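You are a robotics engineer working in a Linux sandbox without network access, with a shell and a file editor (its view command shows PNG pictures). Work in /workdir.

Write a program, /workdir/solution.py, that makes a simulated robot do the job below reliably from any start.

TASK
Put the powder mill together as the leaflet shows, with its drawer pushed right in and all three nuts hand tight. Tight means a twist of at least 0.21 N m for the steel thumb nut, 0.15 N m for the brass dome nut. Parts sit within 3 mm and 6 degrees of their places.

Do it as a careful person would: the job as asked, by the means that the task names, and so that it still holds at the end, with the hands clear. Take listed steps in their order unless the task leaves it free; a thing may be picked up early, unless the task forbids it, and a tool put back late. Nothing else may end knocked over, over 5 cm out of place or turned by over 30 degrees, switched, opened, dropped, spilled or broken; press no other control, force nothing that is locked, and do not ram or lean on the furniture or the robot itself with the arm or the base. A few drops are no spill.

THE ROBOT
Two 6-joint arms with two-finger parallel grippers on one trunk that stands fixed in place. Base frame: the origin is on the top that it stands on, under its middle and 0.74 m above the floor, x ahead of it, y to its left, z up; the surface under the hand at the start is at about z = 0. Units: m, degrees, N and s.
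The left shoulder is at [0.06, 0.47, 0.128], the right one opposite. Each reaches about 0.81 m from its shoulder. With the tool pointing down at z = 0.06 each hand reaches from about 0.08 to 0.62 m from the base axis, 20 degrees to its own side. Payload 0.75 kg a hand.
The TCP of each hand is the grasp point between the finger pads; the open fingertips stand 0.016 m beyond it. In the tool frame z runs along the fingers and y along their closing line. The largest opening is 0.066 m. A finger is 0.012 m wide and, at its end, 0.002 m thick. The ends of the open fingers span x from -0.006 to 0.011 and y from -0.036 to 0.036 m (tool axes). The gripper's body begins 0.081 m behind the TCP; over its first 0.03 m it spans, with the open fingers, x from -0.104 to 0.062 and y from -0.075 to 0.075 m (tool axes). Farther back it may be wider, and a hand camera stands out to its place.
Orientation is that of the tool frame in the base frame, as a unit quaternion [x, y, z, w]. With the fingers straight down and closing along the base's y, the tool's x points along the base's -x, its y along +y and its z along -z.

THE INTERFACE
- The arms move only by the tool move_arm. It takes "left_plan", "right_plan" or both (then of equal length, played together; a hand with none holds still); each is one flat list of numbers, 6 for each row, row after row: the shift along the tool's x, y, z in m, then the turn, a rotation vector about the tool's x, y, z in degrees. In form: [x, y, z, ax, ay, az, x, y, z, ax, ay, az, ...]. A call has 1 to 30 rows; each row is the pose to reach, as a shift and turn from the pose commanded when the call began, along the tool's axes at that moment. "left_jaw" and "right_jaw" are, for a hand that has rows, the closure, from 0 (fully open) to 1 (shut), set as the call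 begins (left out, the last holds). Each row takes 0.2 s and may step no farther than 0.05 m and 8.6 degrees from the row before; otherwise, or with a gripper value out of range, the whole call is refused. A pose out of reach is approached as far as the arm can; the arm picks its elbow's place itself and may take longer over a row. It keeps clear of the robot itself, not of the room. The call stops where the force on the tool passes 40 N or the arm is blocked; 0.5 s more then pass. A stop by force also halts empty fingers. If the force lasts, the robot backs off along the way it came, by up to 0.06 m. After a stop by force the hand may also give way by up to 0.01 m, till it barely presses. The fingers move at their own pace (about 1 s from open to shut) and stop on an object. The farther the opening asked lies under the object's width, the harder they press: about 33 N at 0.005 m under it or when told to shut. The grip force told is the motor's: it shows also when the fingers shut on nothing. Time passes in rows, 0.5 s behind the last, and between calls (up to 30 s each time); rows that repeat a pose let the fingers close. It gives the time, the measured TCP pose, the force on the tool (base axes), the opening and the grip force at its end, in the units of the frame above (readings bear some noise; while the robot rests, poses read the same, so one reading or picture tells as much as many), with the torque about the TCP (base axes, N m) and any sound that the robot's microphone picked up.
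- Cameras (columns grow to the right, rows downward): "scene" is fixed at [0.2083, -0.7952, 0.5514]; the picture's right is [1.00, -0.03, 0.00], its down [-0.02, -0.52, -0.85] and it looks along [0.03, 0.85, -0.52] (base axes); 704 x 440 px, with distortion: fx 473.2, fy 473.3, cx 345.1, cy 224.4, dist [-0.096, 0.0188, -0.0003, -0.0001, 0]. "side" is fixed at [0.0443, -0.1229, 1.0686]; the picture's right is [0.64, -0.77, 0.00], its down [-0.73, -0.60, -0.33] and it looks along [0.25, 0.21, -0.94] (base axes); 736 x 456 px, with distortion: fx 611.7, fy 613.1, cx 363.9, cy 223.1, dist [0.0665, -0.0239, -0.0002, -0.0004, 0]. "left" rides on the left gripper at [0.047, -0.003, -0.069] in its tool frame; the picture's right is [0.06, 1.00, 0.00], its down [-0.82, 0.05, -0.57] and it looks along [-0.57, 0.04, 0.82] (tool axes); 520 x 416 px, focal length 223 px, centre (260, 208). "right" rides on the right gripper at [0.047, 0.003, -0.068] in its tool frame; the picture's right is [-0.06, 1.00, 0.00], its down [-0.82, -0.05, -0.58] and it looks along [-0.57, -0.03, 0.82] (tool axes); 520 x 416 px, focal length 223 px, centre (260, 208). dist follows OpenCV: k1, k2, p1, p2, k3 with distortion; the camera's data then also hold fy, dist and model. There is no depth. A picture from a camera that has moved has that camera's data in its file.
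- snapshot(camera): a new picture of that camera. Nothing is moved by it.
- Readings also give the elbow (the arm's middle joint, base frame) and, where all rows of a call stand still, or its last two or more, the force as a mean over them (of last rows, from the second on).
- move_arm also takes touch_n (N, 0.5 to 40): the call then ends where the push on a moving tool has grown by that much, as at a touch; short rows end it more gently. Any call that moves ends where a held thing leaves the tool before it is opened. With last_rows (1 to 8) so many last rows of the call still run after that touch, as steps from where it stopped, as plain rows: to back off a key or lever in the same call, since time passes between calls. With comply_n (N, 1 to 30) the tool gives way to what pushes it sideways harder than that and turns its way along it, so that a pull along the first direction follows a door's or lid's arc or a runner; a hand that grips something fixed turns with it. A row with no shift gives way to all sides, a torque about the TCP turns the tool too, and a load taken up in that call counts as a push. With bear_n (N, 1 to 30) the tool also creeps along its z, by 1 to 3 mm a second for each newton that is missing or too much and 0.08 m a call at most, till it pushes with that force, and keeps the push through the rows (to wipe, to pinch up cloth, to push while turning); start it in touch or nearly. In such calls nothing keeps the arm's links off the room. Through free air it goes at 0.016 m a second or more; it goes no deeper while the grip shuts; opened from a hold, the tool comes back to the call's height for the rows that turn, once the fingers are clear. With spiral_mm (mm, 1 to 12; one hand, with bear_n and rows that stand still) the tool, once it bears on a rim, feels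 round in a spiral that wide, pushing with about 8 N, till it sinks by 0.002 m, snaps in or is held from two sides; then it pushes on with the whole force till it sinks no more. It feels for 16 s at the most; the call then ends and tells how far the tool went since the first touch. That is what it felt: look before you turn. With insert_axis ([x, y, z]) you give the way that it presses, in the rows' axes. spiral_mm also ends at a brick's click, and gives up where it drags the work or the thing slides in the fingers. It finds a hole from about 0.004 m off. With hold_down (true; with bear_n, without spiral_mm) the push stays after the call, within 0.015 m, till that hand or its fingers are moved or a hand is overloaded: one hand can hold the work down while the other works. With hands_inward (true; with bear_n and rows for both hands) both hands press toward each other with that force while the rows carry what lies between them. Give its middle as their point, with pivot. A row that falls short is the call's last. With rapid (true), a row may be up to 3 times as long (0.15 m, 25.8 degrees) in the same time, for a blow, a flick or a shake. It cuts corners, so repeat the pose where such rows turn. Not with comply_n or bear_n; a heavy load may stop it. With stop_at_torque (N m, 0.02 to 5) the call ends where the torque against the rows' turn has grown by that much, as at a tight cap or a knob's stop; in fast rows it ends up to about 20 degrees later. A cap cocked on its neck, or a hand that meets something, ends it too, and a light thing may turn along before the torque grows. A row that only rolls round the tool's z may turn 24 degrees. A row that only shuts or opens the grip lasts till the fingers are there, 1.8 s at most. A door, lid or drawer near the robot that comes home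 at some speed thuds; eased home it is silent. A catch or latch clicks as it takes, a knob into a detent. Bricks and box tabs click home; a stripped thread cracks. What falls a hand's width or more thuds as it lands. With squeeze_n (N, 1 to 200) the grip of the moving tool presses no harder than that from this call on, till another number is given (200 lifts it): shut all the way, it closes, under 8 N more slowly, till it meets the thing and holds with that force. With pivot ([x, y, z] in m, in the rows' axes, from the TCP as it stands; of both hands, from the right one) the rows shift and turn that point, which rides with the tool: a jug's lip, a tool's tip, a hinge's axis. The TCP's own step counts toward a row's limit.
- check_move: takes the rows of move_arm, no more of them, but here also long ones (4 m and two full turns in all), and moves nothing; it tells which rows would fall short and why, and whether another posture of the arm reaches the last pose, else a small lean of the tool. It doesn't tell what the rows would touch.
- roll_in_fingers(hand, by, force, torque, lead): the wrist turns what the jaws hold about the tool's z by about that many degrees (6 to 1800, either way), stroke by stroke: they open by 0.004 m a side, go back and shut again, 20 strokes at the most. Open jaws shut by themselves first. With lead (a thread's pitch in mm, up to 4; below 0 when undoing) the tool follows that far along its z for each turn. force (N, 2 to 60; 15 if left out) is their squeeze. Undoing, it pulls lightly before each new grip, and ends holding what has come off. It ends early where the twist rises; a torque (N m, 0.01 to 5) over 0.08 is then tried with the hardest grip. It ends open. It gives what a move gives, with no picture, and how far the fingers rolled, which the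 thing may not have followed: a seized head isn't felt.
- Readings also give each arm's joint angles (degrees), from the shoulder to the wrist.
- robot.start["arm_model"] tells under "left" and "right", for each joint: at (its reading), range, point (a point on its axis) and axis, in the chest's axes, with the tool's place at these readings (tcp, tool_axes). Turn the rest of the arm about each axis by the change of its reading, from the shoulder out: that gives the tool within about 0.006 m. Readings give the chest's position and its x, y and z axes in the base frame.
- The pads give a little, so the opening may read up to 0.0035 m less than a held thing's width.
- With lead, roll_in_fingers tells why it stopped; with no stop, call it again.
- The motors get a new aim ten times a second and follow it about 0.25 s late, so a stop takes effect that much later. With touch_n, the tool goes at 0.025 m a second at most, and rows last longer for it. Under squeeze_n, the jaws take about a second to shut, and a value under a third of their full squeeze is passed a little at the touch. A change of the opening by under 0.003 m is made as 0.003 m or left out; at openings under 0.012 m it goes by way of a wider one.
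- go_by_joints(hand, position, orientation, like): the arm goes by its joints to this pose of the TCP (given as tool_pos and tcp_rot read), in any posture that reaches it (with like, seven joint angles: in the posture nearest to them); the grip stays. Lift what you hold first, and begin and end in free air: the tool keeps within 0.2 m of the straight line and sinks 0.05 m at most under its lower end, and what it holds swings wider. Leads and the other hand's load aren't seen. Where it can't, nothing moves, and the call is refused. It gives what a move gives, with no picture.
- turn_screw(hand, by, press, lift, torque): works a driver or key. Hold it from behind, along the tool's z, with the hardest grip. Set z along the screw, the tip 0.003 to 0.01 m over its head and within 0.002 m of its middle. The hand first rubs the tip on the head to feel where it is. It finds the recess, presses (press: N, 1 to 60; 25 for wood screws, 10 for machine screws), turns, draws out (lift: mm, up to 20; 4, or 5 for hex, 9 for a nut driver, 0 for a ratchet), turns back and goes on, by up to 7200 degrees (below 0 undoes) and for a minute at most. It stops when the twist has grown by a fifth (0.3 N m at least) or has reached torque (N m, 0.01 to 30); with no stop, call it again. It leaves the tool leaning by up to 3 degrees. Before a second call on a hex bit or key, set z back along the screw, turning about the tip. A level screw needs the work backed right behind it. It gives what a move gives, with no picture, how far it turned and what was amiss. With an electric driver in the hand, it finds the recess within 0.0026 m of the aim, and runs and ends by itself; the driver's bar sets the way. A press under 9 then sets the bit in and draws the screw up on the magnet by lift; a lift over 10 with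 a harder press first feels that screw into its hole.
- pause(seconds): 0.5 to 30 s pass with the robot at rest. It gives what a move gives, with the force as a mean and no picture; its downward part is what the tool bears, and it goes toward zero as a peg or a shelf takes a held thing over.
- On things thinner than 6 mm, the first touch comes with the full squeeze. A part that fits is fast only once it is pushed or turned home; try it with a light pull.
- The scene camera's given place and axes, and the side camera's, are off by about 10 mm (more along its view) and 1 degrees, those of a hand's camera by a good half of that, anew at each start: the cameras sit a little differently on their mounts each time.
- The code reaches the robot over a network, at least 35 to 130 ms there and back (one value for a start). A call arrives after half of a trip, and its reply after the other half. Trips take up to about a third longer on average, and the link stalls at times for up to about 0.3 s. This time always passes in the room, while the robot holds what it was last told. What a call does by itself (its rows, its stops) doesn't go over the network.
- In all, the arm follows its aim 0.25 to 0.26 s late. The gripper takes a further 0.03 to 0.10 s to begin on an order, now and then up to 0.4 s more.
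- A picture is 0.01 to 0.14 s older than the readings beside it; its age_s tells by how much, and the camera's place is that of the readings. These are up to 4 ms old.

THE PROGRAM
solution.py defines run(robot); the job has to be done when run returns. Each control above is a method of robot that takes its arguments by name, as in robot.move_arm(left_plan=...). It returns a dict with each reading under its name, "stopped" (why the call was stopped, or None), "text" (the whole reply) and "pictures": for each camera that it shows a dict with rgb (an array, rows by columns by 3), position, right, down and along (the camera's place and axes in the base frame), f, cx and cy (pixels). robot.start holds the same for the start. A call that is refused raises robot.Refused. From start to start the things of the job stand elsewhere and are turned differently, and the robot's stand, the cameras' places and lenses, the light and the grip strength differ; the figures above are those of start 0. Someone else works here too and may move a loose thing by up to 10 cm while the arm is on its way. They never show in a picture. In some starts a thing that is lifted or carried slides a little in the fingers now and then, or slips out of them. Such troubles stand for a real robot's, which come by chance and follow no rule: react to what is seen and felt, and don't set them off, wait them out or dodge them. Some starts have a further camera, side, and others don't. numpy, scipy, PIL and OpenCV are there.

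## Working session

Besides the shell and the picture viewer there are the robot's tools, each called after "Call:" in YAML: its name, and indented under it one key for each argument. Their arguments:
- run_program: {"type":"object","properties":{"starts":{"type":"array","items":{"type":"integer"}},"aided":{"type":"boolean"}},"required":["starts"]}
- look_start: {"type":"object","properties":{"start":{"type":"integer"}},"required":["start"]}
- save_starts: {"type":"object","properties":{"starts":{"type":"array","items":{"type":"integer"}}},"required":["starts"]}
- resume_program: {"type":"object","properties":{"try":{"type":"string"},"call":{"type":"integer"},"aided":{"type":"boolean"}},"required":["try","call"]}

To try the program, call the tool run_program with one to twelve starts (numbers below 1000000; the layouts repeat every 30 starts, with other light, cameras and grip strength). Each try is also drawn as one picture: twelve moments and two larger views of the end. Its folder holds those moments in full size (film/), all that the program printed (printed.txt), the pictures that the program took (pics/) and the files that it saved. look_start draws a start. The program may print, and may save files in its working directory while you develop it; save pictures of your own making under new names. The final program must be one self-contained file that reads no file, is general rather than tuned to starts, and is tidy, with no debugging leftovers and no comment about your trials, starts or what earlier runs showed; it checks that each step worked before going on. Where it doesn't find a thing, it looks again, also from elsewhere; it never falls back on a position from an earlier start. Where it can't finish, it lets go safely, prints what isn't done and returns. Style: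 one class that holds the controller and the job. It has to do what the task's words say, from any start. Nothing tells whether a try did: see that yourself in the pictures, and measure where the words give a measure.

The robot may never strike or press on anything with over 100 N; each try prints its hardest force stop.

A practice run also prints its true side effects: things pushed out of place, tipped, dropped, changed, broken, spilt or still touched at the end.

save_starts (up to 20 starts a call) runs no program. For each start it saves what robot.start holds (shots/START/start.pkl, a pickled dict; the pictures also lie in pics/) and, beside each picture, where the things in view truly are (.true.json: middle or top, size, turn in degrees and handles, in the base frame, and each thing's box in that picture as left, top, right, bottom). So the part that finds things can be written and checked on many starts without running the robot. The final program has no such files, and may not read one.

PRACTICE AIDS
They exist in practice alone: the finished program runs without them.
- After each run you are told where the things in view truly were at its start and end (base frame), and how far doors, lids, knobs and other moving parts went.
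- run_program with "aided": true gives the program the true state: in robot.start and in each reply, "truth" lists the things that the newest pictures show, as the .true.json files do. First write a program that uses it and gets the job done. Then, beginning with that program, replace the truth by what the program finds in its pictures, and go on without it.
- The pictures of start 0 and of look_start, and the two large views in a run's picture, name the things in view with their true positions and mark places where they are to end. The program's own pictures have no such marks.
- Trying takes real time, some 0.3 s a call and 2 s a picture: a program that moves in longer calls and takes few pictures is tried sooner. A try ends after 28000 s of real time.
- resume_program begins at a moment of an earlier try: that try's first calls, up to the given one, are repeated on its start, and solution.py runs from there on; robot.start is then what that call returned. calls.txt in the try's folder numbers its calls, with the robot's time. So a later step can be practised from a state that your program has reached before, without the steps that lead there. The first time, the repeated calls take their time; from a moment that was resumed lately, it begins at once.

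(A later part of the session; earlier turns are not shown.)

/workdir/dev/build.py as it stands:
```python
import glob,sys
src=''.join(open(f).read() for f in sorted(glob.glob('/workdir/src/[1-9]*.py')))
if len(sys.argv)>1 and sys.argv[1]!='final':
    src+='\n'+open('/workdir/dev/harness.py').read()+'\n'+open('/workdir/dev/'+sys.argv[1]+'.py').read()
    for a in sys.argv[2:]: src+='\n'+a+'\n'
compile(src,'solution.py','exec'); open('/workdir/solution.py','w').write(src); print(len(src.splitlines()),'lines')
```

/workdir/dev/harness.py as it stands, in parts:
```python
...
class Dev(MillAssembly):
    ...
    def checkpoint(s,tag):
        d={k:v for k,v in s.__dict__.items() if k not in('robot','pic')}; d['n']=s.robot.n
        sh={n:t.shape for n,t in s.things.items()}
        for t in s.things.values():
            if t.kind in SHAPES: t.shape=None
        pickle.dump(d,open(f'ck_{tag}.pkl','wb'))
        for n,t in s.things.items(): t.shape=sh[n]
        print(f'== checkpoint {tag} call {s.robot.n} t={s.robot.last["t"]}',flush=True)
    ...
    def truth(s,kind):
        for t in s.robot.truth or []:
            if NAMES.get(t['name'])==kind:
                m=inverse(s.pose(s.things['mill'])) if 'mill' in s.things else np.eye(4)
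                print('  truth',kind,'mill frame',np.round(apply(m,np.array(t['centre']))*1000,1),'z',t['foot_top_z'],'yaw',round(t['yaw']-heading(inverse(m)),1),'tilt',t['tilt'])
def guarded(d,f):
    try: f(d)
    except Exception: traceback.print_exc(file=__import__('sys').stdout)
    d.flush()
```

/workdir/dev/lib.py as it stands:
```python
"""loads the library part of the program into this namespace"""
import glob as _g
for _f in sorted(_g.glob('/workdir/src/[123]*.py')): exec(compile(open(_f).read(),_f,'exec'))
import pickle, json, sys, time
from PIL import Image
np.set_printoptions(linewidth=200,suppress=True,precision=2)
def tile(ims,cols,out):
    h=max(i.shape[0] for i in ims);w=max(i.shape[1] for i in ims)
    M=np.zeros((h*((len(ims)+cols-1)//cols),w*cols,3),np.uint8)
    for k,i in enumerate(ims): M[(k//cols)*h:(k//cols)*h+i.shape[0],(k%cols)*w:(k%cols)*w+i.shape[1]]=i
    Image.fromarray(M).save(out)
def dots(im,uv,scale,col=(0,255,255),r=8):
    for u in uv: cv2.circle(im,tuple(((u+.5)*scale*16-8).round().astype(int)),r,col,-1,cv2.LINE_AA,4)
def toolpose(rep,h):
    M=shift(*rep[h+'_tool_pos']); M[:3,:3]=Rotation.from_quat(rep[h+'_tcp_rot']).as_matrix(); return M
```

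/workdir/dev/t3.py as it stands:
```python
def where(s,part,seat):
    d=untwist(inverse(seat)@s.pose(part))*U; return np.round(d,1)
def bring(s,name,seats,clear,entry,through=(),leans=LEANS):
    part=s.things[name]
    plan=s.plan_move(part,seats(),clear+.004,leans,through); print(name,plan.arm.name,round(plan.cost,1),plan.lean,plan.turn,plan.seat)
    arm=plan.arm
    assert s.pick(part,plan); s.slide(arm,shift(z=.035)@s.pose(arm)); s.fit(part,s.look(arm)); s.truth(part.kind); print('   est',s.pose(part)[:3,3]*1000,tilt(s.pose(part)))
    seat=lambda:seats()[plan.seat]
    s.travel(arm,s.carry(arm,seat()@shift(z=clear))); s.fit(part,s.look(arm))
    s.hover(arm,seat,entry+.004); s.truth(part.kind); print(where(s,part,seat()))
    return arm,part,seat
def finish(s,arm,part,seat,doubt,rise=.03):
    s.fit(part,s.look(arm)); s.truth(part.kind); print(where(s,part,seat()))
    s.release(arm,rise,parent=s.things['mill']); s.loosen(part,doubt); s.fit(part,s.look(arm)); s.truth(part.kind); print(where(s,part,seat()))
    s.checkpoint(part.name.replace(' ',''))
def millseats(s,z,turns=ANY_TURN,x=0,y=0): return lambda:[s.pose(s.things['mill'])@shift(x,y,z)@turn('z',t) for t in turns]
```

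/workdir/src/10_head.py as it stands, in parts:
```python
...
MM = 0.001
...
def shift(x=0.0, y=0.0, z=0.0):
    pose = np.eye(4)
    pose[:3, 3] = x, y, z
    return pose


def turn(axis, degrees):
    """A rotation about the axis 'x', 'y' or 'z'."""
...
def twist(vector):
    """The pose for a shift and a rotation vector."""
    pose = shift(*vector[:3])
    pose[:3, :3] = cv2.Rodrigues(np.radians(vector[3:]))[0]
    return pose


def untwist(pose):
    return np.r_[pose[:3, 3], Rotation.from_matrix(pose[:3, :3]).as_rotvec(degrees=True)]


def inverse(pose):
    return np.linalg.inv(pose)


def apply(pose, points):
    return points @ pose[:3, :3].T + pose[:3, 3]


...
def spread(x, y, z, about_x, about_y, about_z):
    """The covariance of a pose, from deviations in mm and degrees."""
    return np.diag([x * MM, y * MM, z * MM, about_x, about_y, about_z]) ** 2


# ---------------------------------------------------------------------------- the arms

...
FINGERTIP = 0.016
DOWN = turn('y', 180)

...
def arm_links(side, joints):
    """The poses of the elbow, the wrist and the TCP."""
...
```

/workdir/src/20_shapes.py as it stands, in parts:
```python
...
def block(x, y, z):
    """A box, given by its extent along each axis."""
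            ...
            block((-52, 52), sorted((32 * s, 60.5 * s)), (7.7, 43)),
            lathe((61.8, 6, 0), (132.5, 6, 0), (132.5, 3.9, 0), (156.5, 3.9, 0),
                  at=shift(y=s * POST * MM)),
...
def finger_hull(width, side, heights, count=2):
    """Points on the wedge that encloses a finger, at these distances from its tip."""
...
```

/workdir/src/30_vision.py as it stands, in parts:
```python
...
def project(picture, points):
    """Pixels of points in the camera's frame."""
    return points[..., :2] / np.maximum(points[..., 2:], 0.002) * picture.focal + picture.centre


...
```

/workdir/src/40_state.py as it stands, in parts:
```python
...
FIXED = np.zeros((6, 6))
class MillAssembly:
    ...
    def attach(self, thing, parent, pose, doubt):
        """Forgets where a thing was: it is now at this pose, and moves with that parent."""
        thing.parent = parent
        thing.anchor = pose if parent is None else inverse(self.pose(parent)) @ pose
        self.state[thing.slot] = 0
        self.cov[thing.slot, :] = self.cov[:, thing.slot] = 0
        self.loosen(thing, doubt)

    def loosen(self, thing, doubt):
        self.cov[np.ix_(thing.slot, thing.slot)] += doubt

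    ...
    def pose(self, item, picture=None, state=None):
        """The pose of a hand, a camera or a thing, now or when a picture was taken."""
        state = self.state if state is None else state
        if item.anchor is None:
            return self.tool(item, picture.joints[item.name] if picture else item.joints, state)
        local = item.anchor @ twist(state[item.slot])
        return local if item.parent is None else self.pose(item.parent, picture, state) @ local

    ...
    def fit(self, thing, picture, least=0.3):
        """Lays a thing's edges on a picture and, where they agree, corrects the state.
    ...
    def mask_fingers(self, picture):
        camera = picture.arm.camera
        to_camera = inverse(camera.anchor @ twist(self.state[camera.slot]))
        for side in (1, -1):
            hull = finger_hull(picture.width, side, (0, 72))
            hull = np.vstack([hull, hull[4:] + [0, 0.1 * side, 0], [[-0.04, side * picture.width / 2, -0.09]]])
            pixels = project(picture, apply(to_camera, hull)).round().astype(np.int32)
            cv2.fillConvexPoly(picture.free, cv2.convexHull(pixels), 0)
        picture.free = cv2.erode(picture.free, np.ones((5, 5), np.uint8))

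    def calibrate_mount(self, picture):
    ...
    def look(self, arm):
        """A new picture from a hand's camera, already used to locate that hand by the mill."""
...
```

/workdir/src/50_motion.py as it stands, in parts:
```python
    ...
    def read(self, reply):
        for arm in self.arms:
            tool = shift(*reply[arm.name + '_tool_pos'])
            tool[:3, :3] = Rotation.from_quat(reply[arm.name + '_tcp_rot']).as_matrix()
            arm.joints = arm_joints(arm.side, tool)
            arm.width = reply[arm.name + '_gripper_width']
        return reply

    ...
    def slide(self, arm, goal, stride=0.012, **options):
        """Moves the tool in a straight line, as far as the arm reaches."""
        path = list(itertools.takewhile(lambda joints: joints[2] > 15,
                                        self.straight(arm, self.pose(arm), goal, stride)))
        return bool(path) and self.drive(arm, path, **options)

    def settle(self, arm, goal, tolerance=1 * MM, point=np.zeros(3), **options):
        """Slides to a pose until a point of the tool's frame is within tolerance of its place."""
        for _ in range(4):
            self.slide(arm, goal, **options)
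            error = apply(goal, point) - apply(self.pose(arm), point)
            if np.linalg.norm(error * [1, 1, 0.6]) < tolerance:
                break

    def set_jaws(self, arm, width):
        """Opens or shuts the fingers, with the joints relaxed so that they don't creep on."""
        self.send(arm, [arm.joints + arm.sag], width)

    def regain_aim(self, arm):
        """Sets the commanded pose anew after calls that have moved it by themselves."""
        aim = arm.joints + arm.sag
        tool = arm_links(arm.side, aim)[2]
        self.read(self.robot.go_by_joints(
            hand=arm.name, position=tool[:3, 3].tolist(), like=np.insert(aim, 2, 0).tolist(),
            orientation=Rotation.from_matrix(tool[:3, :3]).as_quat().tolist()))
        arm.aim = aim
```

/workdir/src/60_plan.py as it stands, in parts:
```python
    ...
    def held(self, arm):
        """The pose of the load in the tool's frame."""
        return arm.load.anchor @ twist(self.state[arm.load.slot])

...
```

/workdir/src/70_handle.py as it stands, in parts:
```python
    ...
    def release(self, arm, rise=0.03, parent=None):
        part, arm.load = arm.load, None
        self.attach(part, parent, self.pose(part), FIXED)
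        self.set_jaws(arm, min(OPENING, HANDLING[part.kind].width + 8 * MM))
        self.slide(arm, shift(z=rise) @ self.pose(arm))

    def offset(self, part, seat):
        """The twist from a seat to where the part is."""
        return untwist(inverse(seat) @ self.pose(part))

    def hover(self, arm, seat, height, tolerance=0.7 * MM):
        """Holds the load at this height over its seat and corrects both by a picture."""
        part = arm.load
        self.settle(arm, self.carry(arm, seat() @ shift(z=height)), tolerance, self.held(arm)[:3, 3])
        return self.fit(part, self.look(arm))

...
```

View /workdir/tmp/a.png

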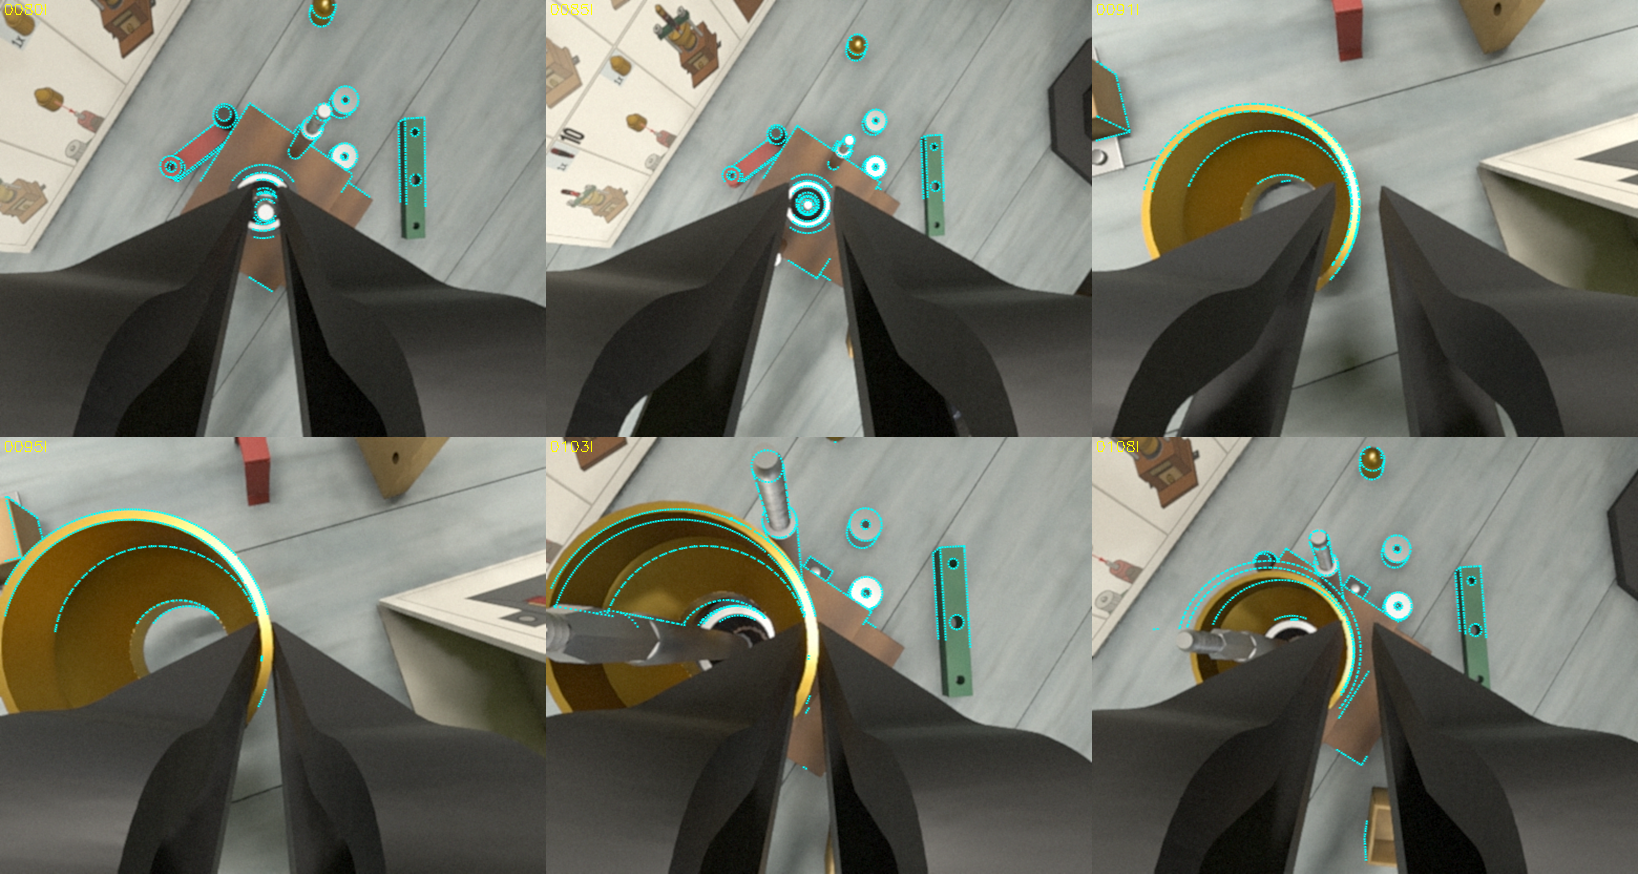

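```bash
cd /workdir/src; python - <<'E'
s=open('40_state.py').read()
a=s.index("        for side in (1, -1):\n            hull = finger_hull(picture.width");b=s.index("        picture.free = cv2.erode")
s=s[:a]+'''        for side in (1, -1):
            root = finger_hull(picture.width, side, (54, 72))
            for hull in (np.vstack([finger_hull(picture.width, side, (0, 72)), [-0.04, side * picture.width / 2, -0.09]]),
                         np.vstack([root, root + [0, 0.1 * side, 0], [-0.04, 0.15 * side, -0.09]])):
                pixels = project(picture, apply(to_camera, hull)).round().astype(np.int32)
                cv2.fillConvexPoly(picture.free, cv2.convexHull(pixels), 0)
'''+s[b:]
open('40_state.py','w').write(s)
s=open('10_head.py').read()
s=s.replace('''# ---------------------------------------------------------------------------- the arms''','''def spread_of(pose, covariance):
    """The covariance of a pose that rides on a frame with the given covariance."""
    back = pose[:3, :3].T
    lever = np.radians(np.cross(np.eye(3), pose[:3, 3]).T)
    carry = np.block([[back, back @ lever], [np.zeros((3, 3)), back]])
    return carry @ covariance @ carry.T


# ---------------------------------------------------------------------------- the arms''')
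s=s.replace("DOWN = turn('y', 180)","PAD = shift(x=3 * MM, z=9 * MM)\nDOWN = turn('y', 180)")
open('10_head.py','w').write(s)
s=open('70_handle.py').read()
a=s.index("    def hover(");b=len(s)
s=s[:a]+'''    def check_load(self, arm, slip=1.0):
        """Finds the load between the fingers, where it may have slid or swung."""
        picture = self.look(arm)
        for scale in (slip, 3 * slip):
            self.loosen(arm.load, spread_of(inverse(PAD) @ self.held(arm),
                                            scale ** 2 * spread(0.7, 0.1, 0.7, 0.4, 2, 0.4)))
            if self.fit(arm.load, picture, least=0.45):
                return True
        return False

    def hover(self, arm, seat, height, tolerance=0.7 * MM):
        """Holds the load at this height over its seat and corrects both by a picture."""
        self.settle(arm, self.carry(arm, seat() @ shift(z=height)), tolerance, self.held(arm)[:3, 3])
        return self.check_load(arm, 0.5)

    def sink(self, arm, seat, side=(0.0, 0.0), end=0.0, push=4 * MM):
        """Lowers the load toward the height end until it stops. Returns its height over the seat."""
        height = goal = self.offset(arm.load, seat)[2]
        while goal > end - push and height - goal < push:
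            goal = max(goal - 5 * MM, end - push)
            self.slide(arm, self.carry(arm, seat @ shift(*side, goal)), stride=2.5 * MM, free=False)
            height = self.offset(arm.load, seat)[2]
            print('   sink', np.round(self.offset(arm.load, seat) * [1000, 1000, 1000, 1, 1, 1], 1), round(goal * 1000, 1), self.robot.last[arm.name + '_force'])
        return height

'''
open('70_handle.py','w').write(s)
s=open('/workdir/dev/t3.py').read()
s=s.replace("s.slide(arm,shift(z=.035)@s.pose(arm)); s.fit(part,s.look(arm))","s.slide(arm,shift(z=.035)@s.pose(arm)); s.check_load(arm)").replace("shift(z=clear))); s.fit(part,s.look(arm))","shift(z=clear))); s.check_load(arm)")
s=s.replace('''    s.fit(part,s.look(arm)); s.truth(part.kind); print(where(s,part,seat()))
    s.release(arm,rise,parent=s.things['mill']); s.loosen(part,doubt);''','''    s.check_load(arm); s.truth(part.kind); print(where(s,part,seat()))
    s.release(arm,rise); s.attach(part,s.things['mill'],seat(),doubt);''')
open('/workdir/dev/t3.py','w').write(s)
E
cd /workdir/dev; python - <<'E'
from lib import *
M=twist(np.array([.01,.04,-.03,20,30,40.])); v=np.array([.001,-.002,.0005,.3,-.2,.4])*.01
w=untwist(inverse(M)@twist(v)@M); print(np.sqrt(np.diag(spread_of(M,np.outer(v,v))))/np.abs(w))
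E
cat t3.py > t5.py; cat >> t5.py <<'E'
def job(s):
    mill=s.things['mill']; M=s.pose(mill)
    s.attach(s.things['spindle'],mill,M@shift(z=.050)@turn('z',59),spread(.3,.3,0,1,1,0)); s.attach(s.things['hopper'],mill,M@shift(z=.070),spread(.6,.6,0,0,0,0))
    p=s.look(s.arms[0]); s.fit(s.things['spindle'],p); s.fit(s.things['hopper'],p)
    arm,part,seat=bring(s,'bridge bar',millseats(s,.1325,(90,270)),.066,.058,['spindle'])
    s.loosen(s.things['spindle'],spread(0,0,0,.5,.5,0)); s.fit(s.things['spindle'],s.pic); print('spindle top',apply(inverse(s.pose(mill))@s.pose(s.things['spindle']),np.array([0,0,.141]))*1000)
    s.checkpoint('barhover0')
    s.hover(arm,seat,.05); s.hover(arm,seat,.033);  s.truth('bridge bar'); print(where(s,part,seat()))
    s.checkpoint('barhover')
    s.sink(arm,seat())
    finish(s,arm,part,seat,spread(.6,.6,1,.5,.5,.5),.06)
    arm,part,seat=bring(s,'thumb nut 1',millseats(s,.1445,y=-.052),.03,.012,leans=(0,))
    s.checkpoint('nuthover')
    s.sink(arm,seat())
    s.check_load(arm); s.truth('thumb nut')
    s.checkpoint('nuton')
def run(robot): guarded(Dev(robot),job)
E
python build.py t5 "RESUME='/workdir/runs/011_start2/ck_hopper.pkl'"
```

```text
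[1. 1. 1. 1. 1. 1.]
1076 lines
```

Call:
resume_program:
  try: "011_start2"
  call: 108
  aided: true

```text
start 2: the program ran to its end; ended at 193 s after 42 calls; force stops 0; side effects: none; picture: runs/012_start2/film.png
truly, at the start (base frame, m): powder drawer middle [0.134, -0.027, 0.017], turned -61.0 degrees; ring burr middle [0.322, 0.042, 0.011], turned -147.0 degrees; burr spindle middle [0.346, 0.176, 0.078], turned -86.0 degrees; brass hopper middle [0.44, 0.283, 0.027], turned -1.0 degrees; green bridge bar middle [0.207, -0.223, 0.006], turned -48.0 degrees; cream spacer collar middle [0.15, -0.13, 0.009], turned -96.0 degrees; red crank middle [0.415, -0.107, 0.022], turned -105.0 degrees; steel thumb nut middle [0.287, -0.193, 0.007], turned 0.0 degrees; steel thumb nut middle [0.323, -0.239, 0.007], turned 173.0 degrees; brass dome nut middle [0.4, -0.298, 0.011], turned 16.0 degrees; mould leaflet middle [0.511, 0.625, 0.133], turned -86.0 degrees; pale mould half middle [0.273, 0.432, 0.023], turned 9.0 degrees; red spring clip middle [0.318, 0.345, 0.016], turned -91.0 degrees; red spring clip middle [0.224, 0.338, 0.016], turned -79.0 degrees; mill leaflet middle [0.603, -0.105, 0.133], turned -87.0 degrees; dark mould half middle [0.245, 0.781, 0.023], turned 0.0 degrees
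truly, at the end (base frame, m): powder drawer middle [0.134, -0.027, 0.017], turned -61.0 degrees; ring burr middle [0.328, -0.1, 0.073], turned -158.0 degrees; burr spindle middle [0.328, -0.101, 0.12], turned 63.0 degrees; brass hopper middle [0.328, -0.101, 0.097], turned 143.0 degrees; green bridge bar middle [0.328, -0.1, 0.136], turned -85.0 degrees; cream spacer collar middle [0.15, -0.13, 0.009], turned -96.0 degrees; red crank middle [0.415, -0.107, 0.022], turned -105.0 degrees; steel thumb nut middle [0.287, -0.193, 0.007], turned 0.0 degrees; steel thumb nut middle [0.323, -0.239, 0.007], turned 173.0 degrees; brass dome nut middle [0.4, -0.298, 0.011], turned 16.0 degrees; pale mould half middle [0.273, 0.432, 0.023], turned 9.0 degrees; red spring clip middle [0.318, 0.345, 0.016], turned -91.0 degrees; mill leaflet middle [0.603, -0.105, 0.133], turned -87.0 degrees; red spring clip middle [0.224, 0.338, 0.016], turned -79.0 degrees; mould leaflet middle [0.511, 0.625, 0.133], turned -86.0 degrees; dark mould half middle [0.245, 0.781, 0.023], turned 0.0 degrees
.0218 [ 0.95  0.48  0.58 -0.24 -0.18 -0.04]
  #123 fit bridge bar True a=0.84 s=0.9 n=231 d=[-0.2 -0.1  0.9 -0.1  0.1 -0.1]
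  truth bridge bar mill frame [-129.5 -113.8   40. ] z [0.034, 0.046] yaw -52.2 tilt 0
   est [ 206.28 -224.51   34.57] 0.2670545663046432
  #125 fit bridge bar True a=0.81 s=0.6 n=229 d=[ 0.1  0.  -0.4  0.  -0.4  0.1]
  #130 fit bridge bar True a=0.82 s=0.1 n=229 d=[-0. -0. -0. -0.  0.  0.]
  truth bridge bar mill frame [  0.4   0.9 200. ] z [0.194, 0.206] yaw -89.2 tilt 0
[ 0.2 -0.7 61.2  0.1 -0.2  0.2]
spindle top [  1.44   0.17 190.99]
== checkpoint barhover0 call 130 t=174.7
  #135 fit bridge bar True a=0.79 s=0.2 n=231 d=[ 0.1  0.  -0.   0.   0.   0. ]
  #138 fit bridge bar True a=0.77 s=0.3 n=222 d=[-0.1 -0.  -0.  -0.  -0.1 -0. ]
  truth bridge bar mill frame [ -0.6   1.  171. ] z [0.165, 0.177] yaw -90.2 tilt 0
[ 0.2 -0.  32.6 -0.1 -0.2 -0.1]
== checkpoint barhover call 138 t=180.2
   sink [ 0.8 -1.5 28.5  0.2 -0.2 -0.1] 27.6 [1.1, 2.7, 4.1]
   sink [ 0.4 -0.9 24.2 -0.2  0.2  0. ] 22.6 [11.1, 15.4, 2.5]
   sink [ 0.2 -0.8 17.9  0.  -0.1 -0.1] 17.6 [9.5, 16.0, 2.9]
   sink [-0.  -0.3 13.3  0.  -0.  -0.2] 12.6 [10.7, 14.9, 2.0]
   sink [-0.2 -0.7  6.9 -0.1 -0.2  0.2] 7.6 [3.3, 4.9, 3.6]
   sink [ 0.1 -0.7  4.1 -0.3 -0.2  0.2] 2.6 [2.3, 1.5, 3.8]
   sink [ 0.2 -0.1 -1.3 -0.1 -0.3  0.2] -2.4 [1.8, 2.5, 4.8]
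   sink [ 0.1 -0.2 -2.2 -0.2 -0.2  0.2] -4.0 [0.1, -0.5, 2.7]
  #147 fit bridge bar True a=0.59 s=0.2 n=146 d=[ 0.1 -0.  -0.  -0.1  0.1 -0. ]
  truth bridge bar mill frame [ -0.6   1.  136. ] z [0.13, 0.142] yaw -89.3 tilt 0
[ 0.  -0.3 -2.2 -0.2 -0.1  0.1]
  #150 fit bridge bar True a=0.69 s=2.1 n=212 d=[-0.1 -0.  -2.1  0.  -0.2  0.3]
  truth bridge bar mill frame [  0.4   0.9 136. ] z [0.13, 0.142] yaw -89.2 tilt 0
[-0.1 -0.  -1.9 -0.  -0.2  0.2]
== checkpoint bridgebar call 150 t=192.7
Traceback (most recent call last):
  File "solution.py", line 1038, in guarded
    try: f(d)
         ~^^^
  File "solution.py", line 1069, in job
    arm,part,seat=bring(s,'thumb nut 1',millseats(s,.1445,y=-.052),.03,.012,leans=(0,))
                  ~~~~~^^^^^^^^^^^^^^^^^^^^^^^^^^^^^^^^^^^^^^^^^^^^^^^^^^^^^^^^^^^^^^^^
  File "solution.py", line 1046, in bring
    plan=s.plan_move(part,seats(),clear+.004,leans,through); print(name,plan.arm.name,round(plan.cost,1),plan.lean,plan.turn,plan.seat)
                                                                        ^^^^^^^^
AttributeError: 'types.SimpleNamespace' object has no attribute 'arm'
```

```bash
cd /workdir/src; sed -i 's/(132.5, 6, 0), (132.5, 3.9, 0)/(130, 6, 0), (130, 3.9, 0)/' 20_shapes.py; cd ../dev; cat t3.py > t6.py; cat >> t6.py <<'E'
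def roll(s,arm,**k):
    r=s.robot.roll_in_fingers(hand=arm.name,**k); s.read(r); print(r['text'][-0:][:0],'t',r['t'],'tcp',np.round(apply(inverse(s.pose(s.things['mill'])),s.pose(arm)[:3,3])*1000,1),'q',arm.joints,'w',arm.width,r[arm.name+'_moment']); arm.aim=arm.joints; return r
def job(s):
    mill=s.things['mill']; M=s.pose(mill)
    s.attach(s.things['bridge bar'],mill,s.pose(s.things['bridge bar']),FIXED)
    arm,part,seat=bring(s,'thumb nut 2',millseats(s,.142,y=-.052),.03,.0145,leans=(0,))
    s.checkpoint('nuthover')
    s.sink(arm,seat())
    s.check_load(arm); s.truth('thumb nut')
    s.checkpoint('nuton')
    r=roll(s,arm,by=720,lead=1.25,torque=0.3); print(r['text'])
    s.look(arm); s.truth('thumb nut')
    s.checkpoint('nutrolled')
def run(robot): guarded(Dev(robot),job)
E
python build.py t6 "RESUME='/workdir/runs/012_start2/ck_bridgebar.pkl'"
```

```text
1073 lines
```

Call:
resume_program:
  try: "012_start2"
  call: 150
  aided: true

```text
start 2: the program ran to its end; ended at 253 s after 25 calls; force stops 0; side effects: mill nut is still touched; picture: runs/013_start2/film.png
truly, at the start (base frame, m): powder drawer middle [0.134, -0.027, 0.017], turned -61.0 degrees; ring burr middle [0.322, 0.042, 0.011], turned -147.0 degrees; burr spindle middle [0.346, 0.176, 0.078], turned -86.0 degrees; brass hopper middle [0.44, 0.283, 0.027], turned -1.0 degrees; green bridge bar middle [0.207, -0.223, 0.006], turned -48.0 degrees; cream spacer collar middle [0.15, -0.13, 0.009], turned -96.0 degrees; red crank middle [0.415, -0.107, 0.022], turned -105.0 degrees; steel thumb nut middle [0.287, -0.193, 0.007], turned 0.0 degrees; steel thumb nut middle [0.323, -0.239, 0.007], turned 173.0 degrees; brass dome nut middle [0.4, -0.298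, 0.011], turned 16.0 degrees; mould leaflet middle [0.511, 0.625, 0.133], turned -86.0 degrees; pale mould half middle [0.273, 0.432, 0.023], turned 9.0 degrees; red spring clip middle [0.318, 0.345, 0.016], turned -91.0 degrees; red spring clip middle [0.224, 0.338, 0.016], turned -79.0 degrees; mill leaflet middle [0.603, -0.105, 0.133], turned -87.0 degrees; dark mould half middle [0.245, 0.781, 0.023], turned 0.0 degrees
truly, at the end (base frame, m): powder drawer middle [0.134, -0.027, 0.017], turned -61.0 degrees; ring burr middle [0.328, -0.1, 0.073], turned -158.0 degrees; burr spindle middle [0.328, -0.101, 0.12], turned 63.0 degrees; brass hopper middle [0.328, -0.101, 0.097], turned 143.0 degrees; green bridge bar middle [0.328, -0.1, 0.136], turned -85.0 degrees; cream spacer collar middle [0.15, -0.13, 0.009], turned -96.0 degrees; red crank middle [0.415, -0.107, 0.022], turned -105.0 degrees; steel thumb nut middle [0.287, -0.193, 0.007], turned 0.0 degrees; steel thumb nut middle [0.332, -0.153, 0.156], turned 154.0 degrees; brass dome nut middle [0.4, -0.298, 0.011], turned 16.0 degrees; pale mould half middle [0.273, 0.432, 0.023], turned 9.0 degrees; mill leaflet middle [0.603, -0.105, 0.133], turned -87.0 degrees; red spring clip middle [0.318, 0.345, 0.016], turned -91.0 degrees; red spring clip middle [0.224, 0.338, 0.016], turned -79.0 degrees; mould leaflet middle [0.511, 0.625, 0.133], turned -86.0 degrees; dark mould half middle [0.245, 0.781, 0.023], turned 0.0 degrees
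  grip thumb nut 2 0.0263 [ 0.16 -0.43  1.03  0.04 -0.17 -0.08]
  #162 fit thumb nut 2 True a=0.46 s=1.6 n=141 d=[ 1.3 -0.  -0.2 -0.5 -3.2  0. ]
  truth thumb nut mill frame [-47.4 -88.8   7. ] z [0.0, 0.014] yaw -4.3 tilt 0
  truth thumb nut mill frame [ -12.8 -135.5   45. ] z [0.038, 0.052] yaw 168.7 tilt 0
   est [ 324.22 -239.36   37.81] 3.038039021570796
  #164 fit thumb nut 2 True a=0.46 s=0.7 n=142 d=[-0.1 -0.   0.2  0.3  0.6 -0. ]
  #168 fit thumb nut 2 True a=0.51 s=0.6 n=142 d=[ 0.  -0.   0.   0.  -0.6 -0. ]
  truth thumb nut mill frame [-47.5 -88.8   7. ] z [0.0, 0.014] yaw -4.3 tilt 0
  truth thumb nut mill frame [  0.4 -52.3 169. ] z [0.161, 0.177] yaw -60.3 tilt 3
[ 0.5  0.1 19.3 -0.2 -0.8 -0.1]
== checkpoint nuthover call 168 t=217.3
   sink [-0.3  0.9 14.6  0.1  0.2 -0.1] 14.3 [0.7, 1.1, 3.5]
   sink [ 0.6 -0.   8.6  0.1  0.  -0. ] 9.3 [1.1, 3.6, 5.8]
   sink [ 0.6  0.1  6.7  0.1 -0.1  0.1] 4.3 [5.1, 9.7, 16.7]
   sink [ 0.7  0.1  6.7  0.1 -0.9  0.1] -0.7 [2.6, 6.2, 19.4]
  #173 fit thumb nut 2 True a=0.58 s=0.7 n=135 d=[-0.1  0.   0.4 -0.  -0.9  0. ]
  truth thumb nut mill frame [-47.5 -88.8   7. ] z [0.0, 0.014] yaw -4.3 tilt 0
  truth thumb nut mill frame [  0.4 -52.3 156. ] z [0.149, 0.163] yaw -60.3 tilt 0
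== checkpoint nuton call 173 t=222.1
  #174 roll_in_fingers {'stopped': 'the arm has no room for the strokes', 'fingers rolled': 153.0, 'strokes': 5}
 t 252.8 tcp [ -0.6 -52.7 166.5] q [ 51.3   14.51  83.17  -4.35  85.3  175.35] w 0.0268 [0.23, -0.3, 0.02]
t: 252.8
left_tool_pos: [0.295, 0.4689, 0.2881]
left_tcp_rot: [0.006, 1.0, -0.002, 0.015]
left_force: [10.4, -0.6, 6.6]
left_moment: [0.11, -0.22, -0.02]
left_gripper_width: 0.0112
left_gripper_force: 0.0
left_joint angles: [0.1, -23.4, 0.0, 101.7, 0.3, 100.0, -0.7]
left_elbow: [-0.005, 0.4698, 0.427]
right_tool_pos: [0.3343, -0.1518, 0.1645]
right_tcp_rot: [0.88, 0.472, -0.009, 0.045]
right_force: [-6.5, -4.2, -0.1]
right_moment: [0.23, -0.3, 0.02]
right_gripper_width: 0.0268
right_gripper_force: 13.1
right_joint angles: [51.3, 14.5, 0.0, 83.2, -4.3, 85.3, 175.2]
right_elbow: [0.1431, -0.3659, 0.4039]
chest position: [-0.0001, -0.0, 0.1279]
chest axes: [[1.0, 0.0, 0.0], [0.0, 1.0, 0.0], [0.0, 0.0, 1.0]]
fingers rolled: 153.0
strokes: 5
stopped: the arm has no room for the strokes
  truth thumb nut mill frame [-47.4 -88.8   7. ] z [0.0, 0.014] yaw -4.3 tilt 0
  truth thumb nut mill frame [  0.4 -52.3 156. ] z [0.149, 0.163] yaw 149.7 tilt 0
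== checkpoint nutrolled call 175 t=252.8
```

```bash
cd /workdir/dev; sed -i '/^def job/,$d' t6.py; cp t6.py t7.py; cat >> t7.py <<'E'
def job(s):
    arm=s.arms[1]; print(arm.joints, {k:v for k,v in s.robot.last.items() if 'allow' in k})
    for k in (dict(by=60),dict(by=60,lead=1.25),dict(by=360,lead=1.25),dict(by=720,lead=1.25)):
        print(k); r=roll(s,arm,**k); s.look(arm); s.truth('thumb nut')
def run(robot): guarded(Dev(robot),job)
E
sed -i 's/            if NAMES.get(t\[.name.\])==kind:/            if NAMES.get(t["name"])==kind and (kind!="thumb nut" or t["centre"][2]>.012):/' harness.py
python build.py t7 "RESUME='/workdir/runs/013_start2/ck_nuton.pkl'"
```

```text
1066 lines
```

Call:
resume_program:
  try: "013_start2"
  call: 173
  aided: true

```text
start 2: the program ran to its end; ended at 326 s after 8 calls; force stops 0; side effects: none; picture: runs/014_start2/film.png
truly, at the start (base frame, m): powder drawer middle [0.134, -0.027, 0.017], turned -61.0 degrees; ring burr middle [0.322, 0.042, 0.011], turned -147.0 degrees; burr spindle middle [0.346, 0.176, 0.078], turned -86.0 degrees; brass hopper middle [0.44, 0.283, 0.027], turned -1.0 degrees; green bridge bar middle [0.207, -0.223, 0.006], turned -48.0 degrees; cream spacer collar middle [0.15, -0.13, 0.009], turned -96.0 degrees; red crank middle [0.415, -0.107, 0.022], turned -105.0 degrees; steel thumb nut middle [0.287, -0.193, 0.007], turned 0.0 degrees; steel thumb nut middle [0.323, -0.239, 0.007], turned 173.0 degrees; brass dome nut middle [0.4, -0.298, 0.011], turned 16.0 degrees; mould leaflet middle [0.511, 0.625, 0.133], turned -86.0 degrees; pale mould half middle [0.273, 0.432, 0.023], turned 9.0 degrees; red spring clip middle [0.318, 0.345, 0.016], turned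 -91.0 degrees; red spring clip middle [0.224, 0.338, 0.016], turned -79.0 degrees; mill leaflet middle [0.603, -0.105, 0.133], turned -87.0 degrees; dark mould half middle [0.245, 0.781, 0.023], turned 0.0 degrees
truly, at the end (base frame, m): powder drawer middle [0.134, -0.027, 0.017], turned -61.0 degrees; ring burr middle [0.328, -0.1, 0.073], turned -158.0 degrees; burr spindle middle [0.328, -0.101, 0.12], turned 63.0 degrees; brass hopper middle [0.328, -0.101, 0.097], turned 143.0 degrees; green bridge bar middle [0.328, -0.1, 0.136], turned -85.0 degrees; cream spacer collar middle [0.15, -0.13, 0.009], turned -96.0 degrees; red crank middle [0.415, -0.107, 0.022], turned -105.0 degrees; steel thumb nut middle [0.287, -0.193, 0.007], turned 0.0 degrees; steel thumb nut middle [0.332, -0.153, 0.156], turned 89.0 degrees; brass dome nut middle [0.4, -0.298, 0.011], turned 16.0 degrees; pale mould half middle [0.273, 0.432, 0.023], turned 9.0 degrees; red spring clip middle [0.318, 0.345, 0.016], turned -91.0 degrees; mill leaflet middle [0.603, -0.105, 0.133], turned -87.0 degrees; red spring clip middle [0.224, 0.338, 0.016], turned -79.0 degrees; mould leaflet middle [0.511, 0.625, 0.133], turned -86.0 degrees; dark mould half middle [0.245, 0.781, 0.023], turned 0.0 degrees
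[51.19 13.95 84.06 -4.11 83.82 -0.04] {}
{'by': 60}
  #174 roll_in_fingers {'fingers rolled': 60.0, 'strokes': 1}
 t 228.3 tcp [  0.7 -52.6 159.6] q [51.13 14.58 84.38 -4.27 83.55 59.97] w 0.041 [-0.19, 0.24, -0.01]
  truth thumb nut mill frame [  0.4 -52.3 156. ] z [0.149, 0.163] yaw -119.3 tilt 0
{'by': 60, 'lead': 1.25}
  #176 roll_in_fingers {'stopped': 'the arm has no room for the strokes', 'fingers rolled': 45.0, 'strokes': 4}
 t 266.4 tcp [ -0.6 -53.9 161.6] q [ 51.31  14.89  83.54  -4.66  85.15 152.9 ] w 0.0272 [0.33, -0.21, 0.12]
  truth thumb nut mill frame [  0.4 -52.3 156. ] z [0.149, 0.163] yaw -164.3 tilt 0
{'by': 360, 'lead': 1.25}
  #178 roll_in_fingers {'stopped': 'the force on the tool changed by as much as was asked; the commanded pose is now the measured one', 'fingers rolled': 119.0, 'strokes': 2}
 t 320.9 tcp [ -1.2 -49.9 204.3] q [ 51.8   14.94  75.18  -4.57  93.74 175.34] w 0.0655 [0.27, -0.31, 0.05]
  truth thumb nut mill frame [  0.4 -52.3 156. ] z [0.149, 0.163] yaw 84.7 tilt 0
{'by': 720, 'lead': 1.25}
  #180 roll_in_fingers {'stopped': 'the jaws are shut, and hold nothing', 'fingers rolled': 0.0, 'strokes': 0}
 t 325.6 tcp [ -2.  -49.4 204.3] q [ 51.86  14.85  75.31  -4.46  93.66 175.31] w 0.0 [-0.07, -0.08, -0.01]
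  truth thumb nut mill frame [  0.4 -52.2 156. ] z [0.149, 0.163] yaw 84.7 tilt 0
```

```bash
cd /workdir/src; python - <<'E'
s=open('50_motion.py').read()
s=s.replace('''    def regain_aim(''','''    def roll(self, arm, degrees, step=23.0, **options):
        """Turns the hand about its own axis, clockwise as seen from above. Returns the reply."""
        count = int(abs(degrees) / step) + 1
        rows = np.outer(np.arange(1, count + 1) / count, [0, 0, 0, 0, 0, degrees])
        reply = self.read(self.robot.move_arm(**{arm.name + '_plan': rows.ravel().tolist()}, **options))
        arm.aim = arm.joints if reply['stopped'] else arm.aim - arm.side * degrees * np.eye(6)[5]
        return reply

    def regain_aim(''')
open('50_motion.py','w').write(s)
E
cd /workdir/dev; cp t6.py t7.py; cat >> t7.py <<'E'
def show(s,arm,tag):
    r=s.robot.last; print(tag,'t',r['t'],'tcp',np.round(apply(inverse(s.pose(s.things['mill'])),s.pose(arm)[:3,3])*1000,1),'roll',arm.joints[5].round(1),(arm.aim-arm.joints).round(1),'w',arm.width,r[arm.name+'_gripper_force'],r[arm.name+'_force'],r[arm.name+'_moment'])
def job(s):
    arm=s.arms[1]; s.slide(arm,s.pose(arm),free=False); show(s,arm,'start')
    for k in range(7):
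        s.roll(arm,160-arm.joints[5],stop_at_torque=0.15); show(s,arm,'turn')
        s.look(arm); s.truth('thumb nut'); st=s.robot.last['stopped']
        s.checkpoint(f'stroke{k}')
        if st: break
        s.set_jaws(arm,.037); s.roll(arm,-160-arm.joints[5]); 
        z=[t for t in s.robot.truth if t['name']=='steel thumb nut' and t['centre'][2]>.1][0]['foot_top_z'][0]
        g=s.pose(arm); g[:3,3]=apply(s.pose(s.things['mill']),np.array([0,-.052,z+.0175])); s.settle(arm,g); s.set_jaws(arm,0); show(s,arm,'regrip')
def run(robot): guarded(Dev(robot),job)
E
python build.py t7 "RESUME='/workdir/runs/013_start2/ck_nuton.pkl'"
```

```text
1082 lines
```

Call:
resume_program:
  try: "013_start2"
  call: 173
  aided: true

```text
start 2: the program ran to its end; ended at 292 s after 44 calls; force stops 0; side effects: mill nut is still touched; picture: runs/015_start2/film.png
truly, at the start (base frame, m): powder drawer middle [0.134, -0.027, 0.017], turned -61.0 degrees; ring burr middle [0.322, 0.042, 0.011], turned -147.0 degrees; burr spindle middle [0.346, 0.176, 0.078], turned -86.0 degrees; brass hopper middle [0.44, 0.283, 0.027], turned -1.0 degrees; green bridge bar middle [0.207, -0.223, 0.006], turned -48.0 degrees; cream spacer collar middle [0.15, -0.13, 0.009], turned -96.0 degrees; red crank middle [0.415, -0.107, 0.022], turned -105.0 degrees; steel thumb nut middle [0.287, -0.193, 0.007], turned 0.0 degrees; steel thumb nut middle [0.323, -0.239, 0.007], turned 173.0 degrees; brass dome nut middle [0.4, -0.298, 0.011], turned 16.0 degrees; mould leaflet middle [0.511, 0.625, 0.133], turned -86.0 degrees; pale mould half middle [0.273, 0.432, 0.023], turned 9.0 degrees; red spring clip middle [0.318, 0.345, 0.016], turned -91.0 degrees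; red spring clip middle [0.224, 0.338, 0.016], turned -79.0 degrees; mill leaflet middle [0.603, -0.105, 0.133], turned -87.0 degrees; dark mould half middle [0.245, 0.781, 0.023], turned 0.0 degrees
truly, at the end (base frame, m): powder drawer middle [0.134, -0.027, 0.017], turned -61.0 degrees; ring burr middle [0.328, -0.1, 0.073], turned -158.0 degrees; burr spindle middle [0.328, -0.101, 0.12], turned 63.0 degrees; brass hopper middle [0.328, -0.101, 0.097], turned 143.0 degrees; green bridge bar middle [0.328, -0.1, 0.136], turned -85.0 degrees; cream spacer collar middle [0.15, -0.13, 0.009], turned -96.0 degrees; red crank middle [0.415, -0.107, 0.022], turned -105.0 degrees; steel thumb nut middle [0.287, -0.193, 0.007], turned 0.0 degrees; steel thumb nut middle [0.332, -0.153, 0.149], turned 25.0 degrees; brass dome nut middle [0.4, -0.298, 0.011], turned 16.0 degrees; pale mould half middle [0.273, 0.432, 0.023], turned 9.0 degrees; mill leaflet middle [0.603, -0.105, 0.133], turned -87.0 degrees; red spring clip middle [0.318, 0.345, 0.016], turned -91.0 degrees; red spring clip middle [0.224, 0.338, 0.016], turned -79.0 degrees; mould leaflet middle [0.511, 0.625, 0.133], turned -86.0 degrees; dark mould half middle [0.245, 0.781, 0.023], turned 0.0 degrees

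== checkpoint stroke0 call 176 t=225.0
regrip t 230.8 tcp [  0.6 -51.5 166.6] roll -160.1 [-0.  -1.2 -0.3  0.1 -0.1  0.2] w 0.0268 27.1 [0.9, 2.8, 0.5] [-0.28, -0.06, -0.01]
turn t 234.2 tcp [  0.4 -51.2 166.4] roll 159.4 [-0.  -1.2 -0.4  0.   0.1  0.8] w 0.0265 26.7 [-2.2, -4.5, 0.4] [-0.16, 0.4, 0.02]
  truth thumb nut mill frame [  0.4 -52.3 155. ] z [0.148, 0.162] yaw 174.7 tilt 0
== checkpoint stroke1 call 182 t=234.2
regrip t 240.7 tcp [  0.4 -51.8 165.3] roll -160.0 [-0.  -1.1 -0.7  0.1  0.5  0.2] w 0.0268 27.1 [-5.0, -7.0, -0.9] [0.44, -0.1, 0.06]
turn t 244.1 tcp [  0.5 -51.8 165.7] roll 159.4 [ 0.1 -1.1 -0.6 -0.1  0.3  0.8] w 0.0272 27.0 [0.4, -1.3, -0.3] [-0.06, 0.3, 0.01]
  truth thumb nut mill frame [  0.4 -52.3 154. ] z [0.147, 0.161] yaw -146.3 tilt 0
== checkpoint stroke2 call 188 t=244.1
regrip t 251.0 tcp [ -0.  -52.1 164.9] roll -160.0 [-0.1 -1.3 -0.4  0.1  0.2 -0. ] w 0.0266 26.8 [0.1, -0.6, 0.0] [0.13, 0.03, 0.02]
turn t 254.9 tcp [  0.4 -52.2 165.1] roll 159.6 [ 0.  -1.2 -0.4  0.1  0.2  0.4] w 0.0263 27.1 [-4.4, -6.3, -1.8] [0.38, -0.29, 0.09]
  truth thumb nut mill frame [  0.4 -52.3 153. ] z [0.146, 0.16] yaw -101.3 tilt 0
== checkpoint stroke3 call 194 t=254.9
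regrip t 262.1 tcp [ -0.2 -52.3 164. ] roll -159.2 [-0.1 -1.3 -0.5  0.   0.2 -0.1] w 0.0268 27.0 [-1.2, 0.9, -0.3] [0.08, -0.44, 0.08]
turn t 266.0 tcp [  0.4 -52.4 163.8] roll 159.4 [-0.  -1.3 -0.5  0.   0.3  0.5] w 0.0268 27.1 [-3.7, -5.6, 0.0] [0.31, -0.33, 0.11]
  truth thumb nut mill frame [  0.4 -52.3 151. ] z [0.144, 0.159] yaw -62.3 tilt 0
== checkpoint stroke4 call 201 t=266.0
regrip t 272.4 tcp [  0.4 -52.  161.2] roll -159.5 [-0.  -1.2 -0.6  0.3  0.3 -0.2] w 0.0268 26.7 [0.1, -0.6, -0.1] [-0.06, -0.43, 0.02]
turn t 276.1 tcp [  0.5 -52.  161.2] roll 158.8 [ 0.  -1.3 -0.6  0.2  0.2  0.9] w 0.0268 26.6 [1.4, 3.4, -0.2] [0.03, -0.1, 0.04]
  truth thumb nut mill frame [  0.4 -52.3 150. ] z [0.143, 0.157] yaw -16.3 tilt 0
== checkpoint stroke5 call 207 t=276.1
regrip t 282.6 tcp [  0.  -52.1 159.3] roll -159.9 [-0.1 -1.3 -0.5  0.1  0.2 -0. ] w 0.0265 26.2 [-0.3, 0.1, 0.6] [0.29, -0.17, 0.05]
turn t 285.9 tcp [  0.7 -52.  159.2] roll 159.2 [-0.  -1.3 -0.4  0.2  0.3  0.8] w 0.0263 27.2 [0.8, 1.0, 0.4] [0.3, -0.25, 0.1]
  truth thumb nut mill frame [  0.4 -52.3 149. ] z [0.142, 0.156] yaw 20.7 tilt 0
== checkpoint stroke6 call 213 t=285.9
regrip t 292.4 tcp [ -0.  -52.3 159.3] roll -159.4 [-0.1 -1.3 -0.5  0.3  0.  -0.3] w 0.0268 26.9 [0.5, 0.1, -0.4] [-0.22, 0.13, -0.04]
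```

```bash
cd /workdir/dev; cp t6.py t7.py; cat >> t7.py <<'E'
def twistof(s,arm): return np.array(s.robot.last[arm.name+'_moment'])@arm_links(arm.side,arm.joints)[2][:3,2]
def nut(s): return [(t['foot_top_z'][0],t['yaw']) for t in s.robot.truth if t['name']=='steel thumb nut' and t['centre'][2]>.1]
def job(s):
    arm=s.arms[1]; s.set_jaws(arm,.037); s.roll(arm,-160-arm.joints[5]); s.set_jaws(arm,0); print(twistof(s,arm))
    s.roll(arm,320,step=6,stop_at_torque=0.1); s.look(arm); print('roll',arm.joints[5],twistof(s,arm),nut(s))
    s.checkpoint('snug')
    for k in range(16):
        s.roll(arm,2 if k<10 else 8); s.look(arm); print('roll %.1f lag %.2f tw %.3f'%(arm.joints[5],(arm.aim-arm.joints)[5],twistof(s,arm)),nut(s),s.robot.last['right_gripper_force'])
def run(robot): guarded(Dev(robot),job)
E
python build.py t7 "RESUME='/workdir/runs/015_start2/ck_stroke6.pkl'"
```

```text
1078 lines
```

Call:
resume_program:
  try: "015_start2"
  call: 213
  aided: true

```text
start 2: the program ran to its end; ended at 292 s after 4 calls; force stops 0; side effects: mill nut is still touched; picture: runs/016_start2/film.png
truly, at the start (base frame, m): powder drawer middle [0.134, -0.027, 0.017], turned -61.0 degrees; ring burr middle [0.322, 0.042, 0.011], turned -147.0 degrees; burr spindle middle [0.346, 0.176, 0.078], turned -86.0 degrees; brass hopper middle [0.44, 0.283, 0.027], turned -1.0 degrees; green bridge bar middle [0.207, -0.223, 0.006], turned -48.0 degrees; cream spacer collar middle [0.15, -0.13, 0.009], turned -96.0 degrees; red crank middle [0.415, -0.107, 0.022], turned -105.0 degrees; steel thumb nut middle [0.287, -0.193, 0.007], turned 0.0 degrees; steel thumb nut middle [0.323, -0.239, 0.007], turned 173.0 degrees; brass dome nut middle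 [0.4, -0.298, 0.011], turned 16.0 degrees; mould leaflet middle [0.511, 0.625, 0.133], turned -86.0 degrees; pale mould half middle [0.273, 0.432, 0.023], turned 9.0 degrees; red spring clip middle [0.318, 0.345, 0.016], turned -91.0 degrees; red spring clip middle [0.224, 0.338, 0.016], turned -79.0 degrees; mill leaflet middle [0.603, -0.105, 0.133], turned -87.0 degrees; dark mould half middle [0.245, 0.781, 0.023], turned 0.0 degrees
truly, at the end (base frame, m): powder drawer middle [0.134, -0.027, 0.017], turned -61.0 degrees; ring burr middle [0.328, -0.1, 0.073], turned -158.0 degrees; burr spindle middle [0.328, -0.101, 0.12], turned 63.0 degrees; brass hopper middle [0.328, -0.101, 0.097], turned 143.0 degrees; green bridge bar middle [0.328, -0.1, 0.136], turned -85.0 degrees; cream spacer collar middle [0.15, -0.13, 0.009], turned -96.0 degrees; red crank middle [0.415, -0.107, 0.022], turned -105.0 degrees; steel thumb nut middle [0.287, -0.193, 0.007], turned 0.0 degrees; steel thumb nut middle [0.332, -0.153, 0.149], turned 25.0 degrees; brass dome nut middle [0.4, -0.298, 0.011], turned 16.0 degrees; pale mould half middle [0.273, 0.432, 0.023], turned 9.0 degrees; mill leaflet middle [0.603, -0.105, 0.133], turned -87.0 degrees; red spring clip middle [0.318, 0.345, 0.016], turned -91.0 degrees; red spring clip middle [0.224, 0.338, 0.016], turned -79.0 degrees; mould leaflet middle [0.511, 0.625, 0.133], turned -86.0 degrees; dark mould half middle [0.245, 0.781, 0.023], turned 0.0 degrees
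-0.09559405490015652
Traceback (most recent call last):
  File "solution.py", line 1046, in guarded
    try: f(d)
         ~^^^
  File "solution.py", line 1072, in job
    s.roll(arm,320,step=6,stop_at_torque=0.1); s.look(arm); print('roll',arm.joints[5],twistof(s,arm),nut(s))
    ~~~~~~^^^^^^^^^^^^^^^^^^^^^^^^^^^^^^^^^^^
  File "solution.py", line 779, in roll
    reply = self.read(self.robot.move_arm(**{arm.name + '_plan': rows.ravel().tolist()}, **options))
                      ~~~~~~~~~~~~~~~~~~~^^^^^^^^^^^^^^^^^^^^^^^^^^^^^^^^^^^^^^^^^^^^^^^^^^^^^^^^^^
  File "solution.py", line 991, in call
    s.n+=1; rep=f(**a)
                ~^^^^^
Refused: plan must be a list of 6 to 180 entries
```

```bash
cd /workdir/dev; sed -i 's/s.roll(arm,320,step=6,stop_at_torque=0.1)/s.roll(arm,320,step=11,stop_at_torque=0.1)/' t7.py; python build.py t7 "RESUME='/workdir/runs/015_start2/ck_stroke6.pkl'"
```

```text
1078 lines
```

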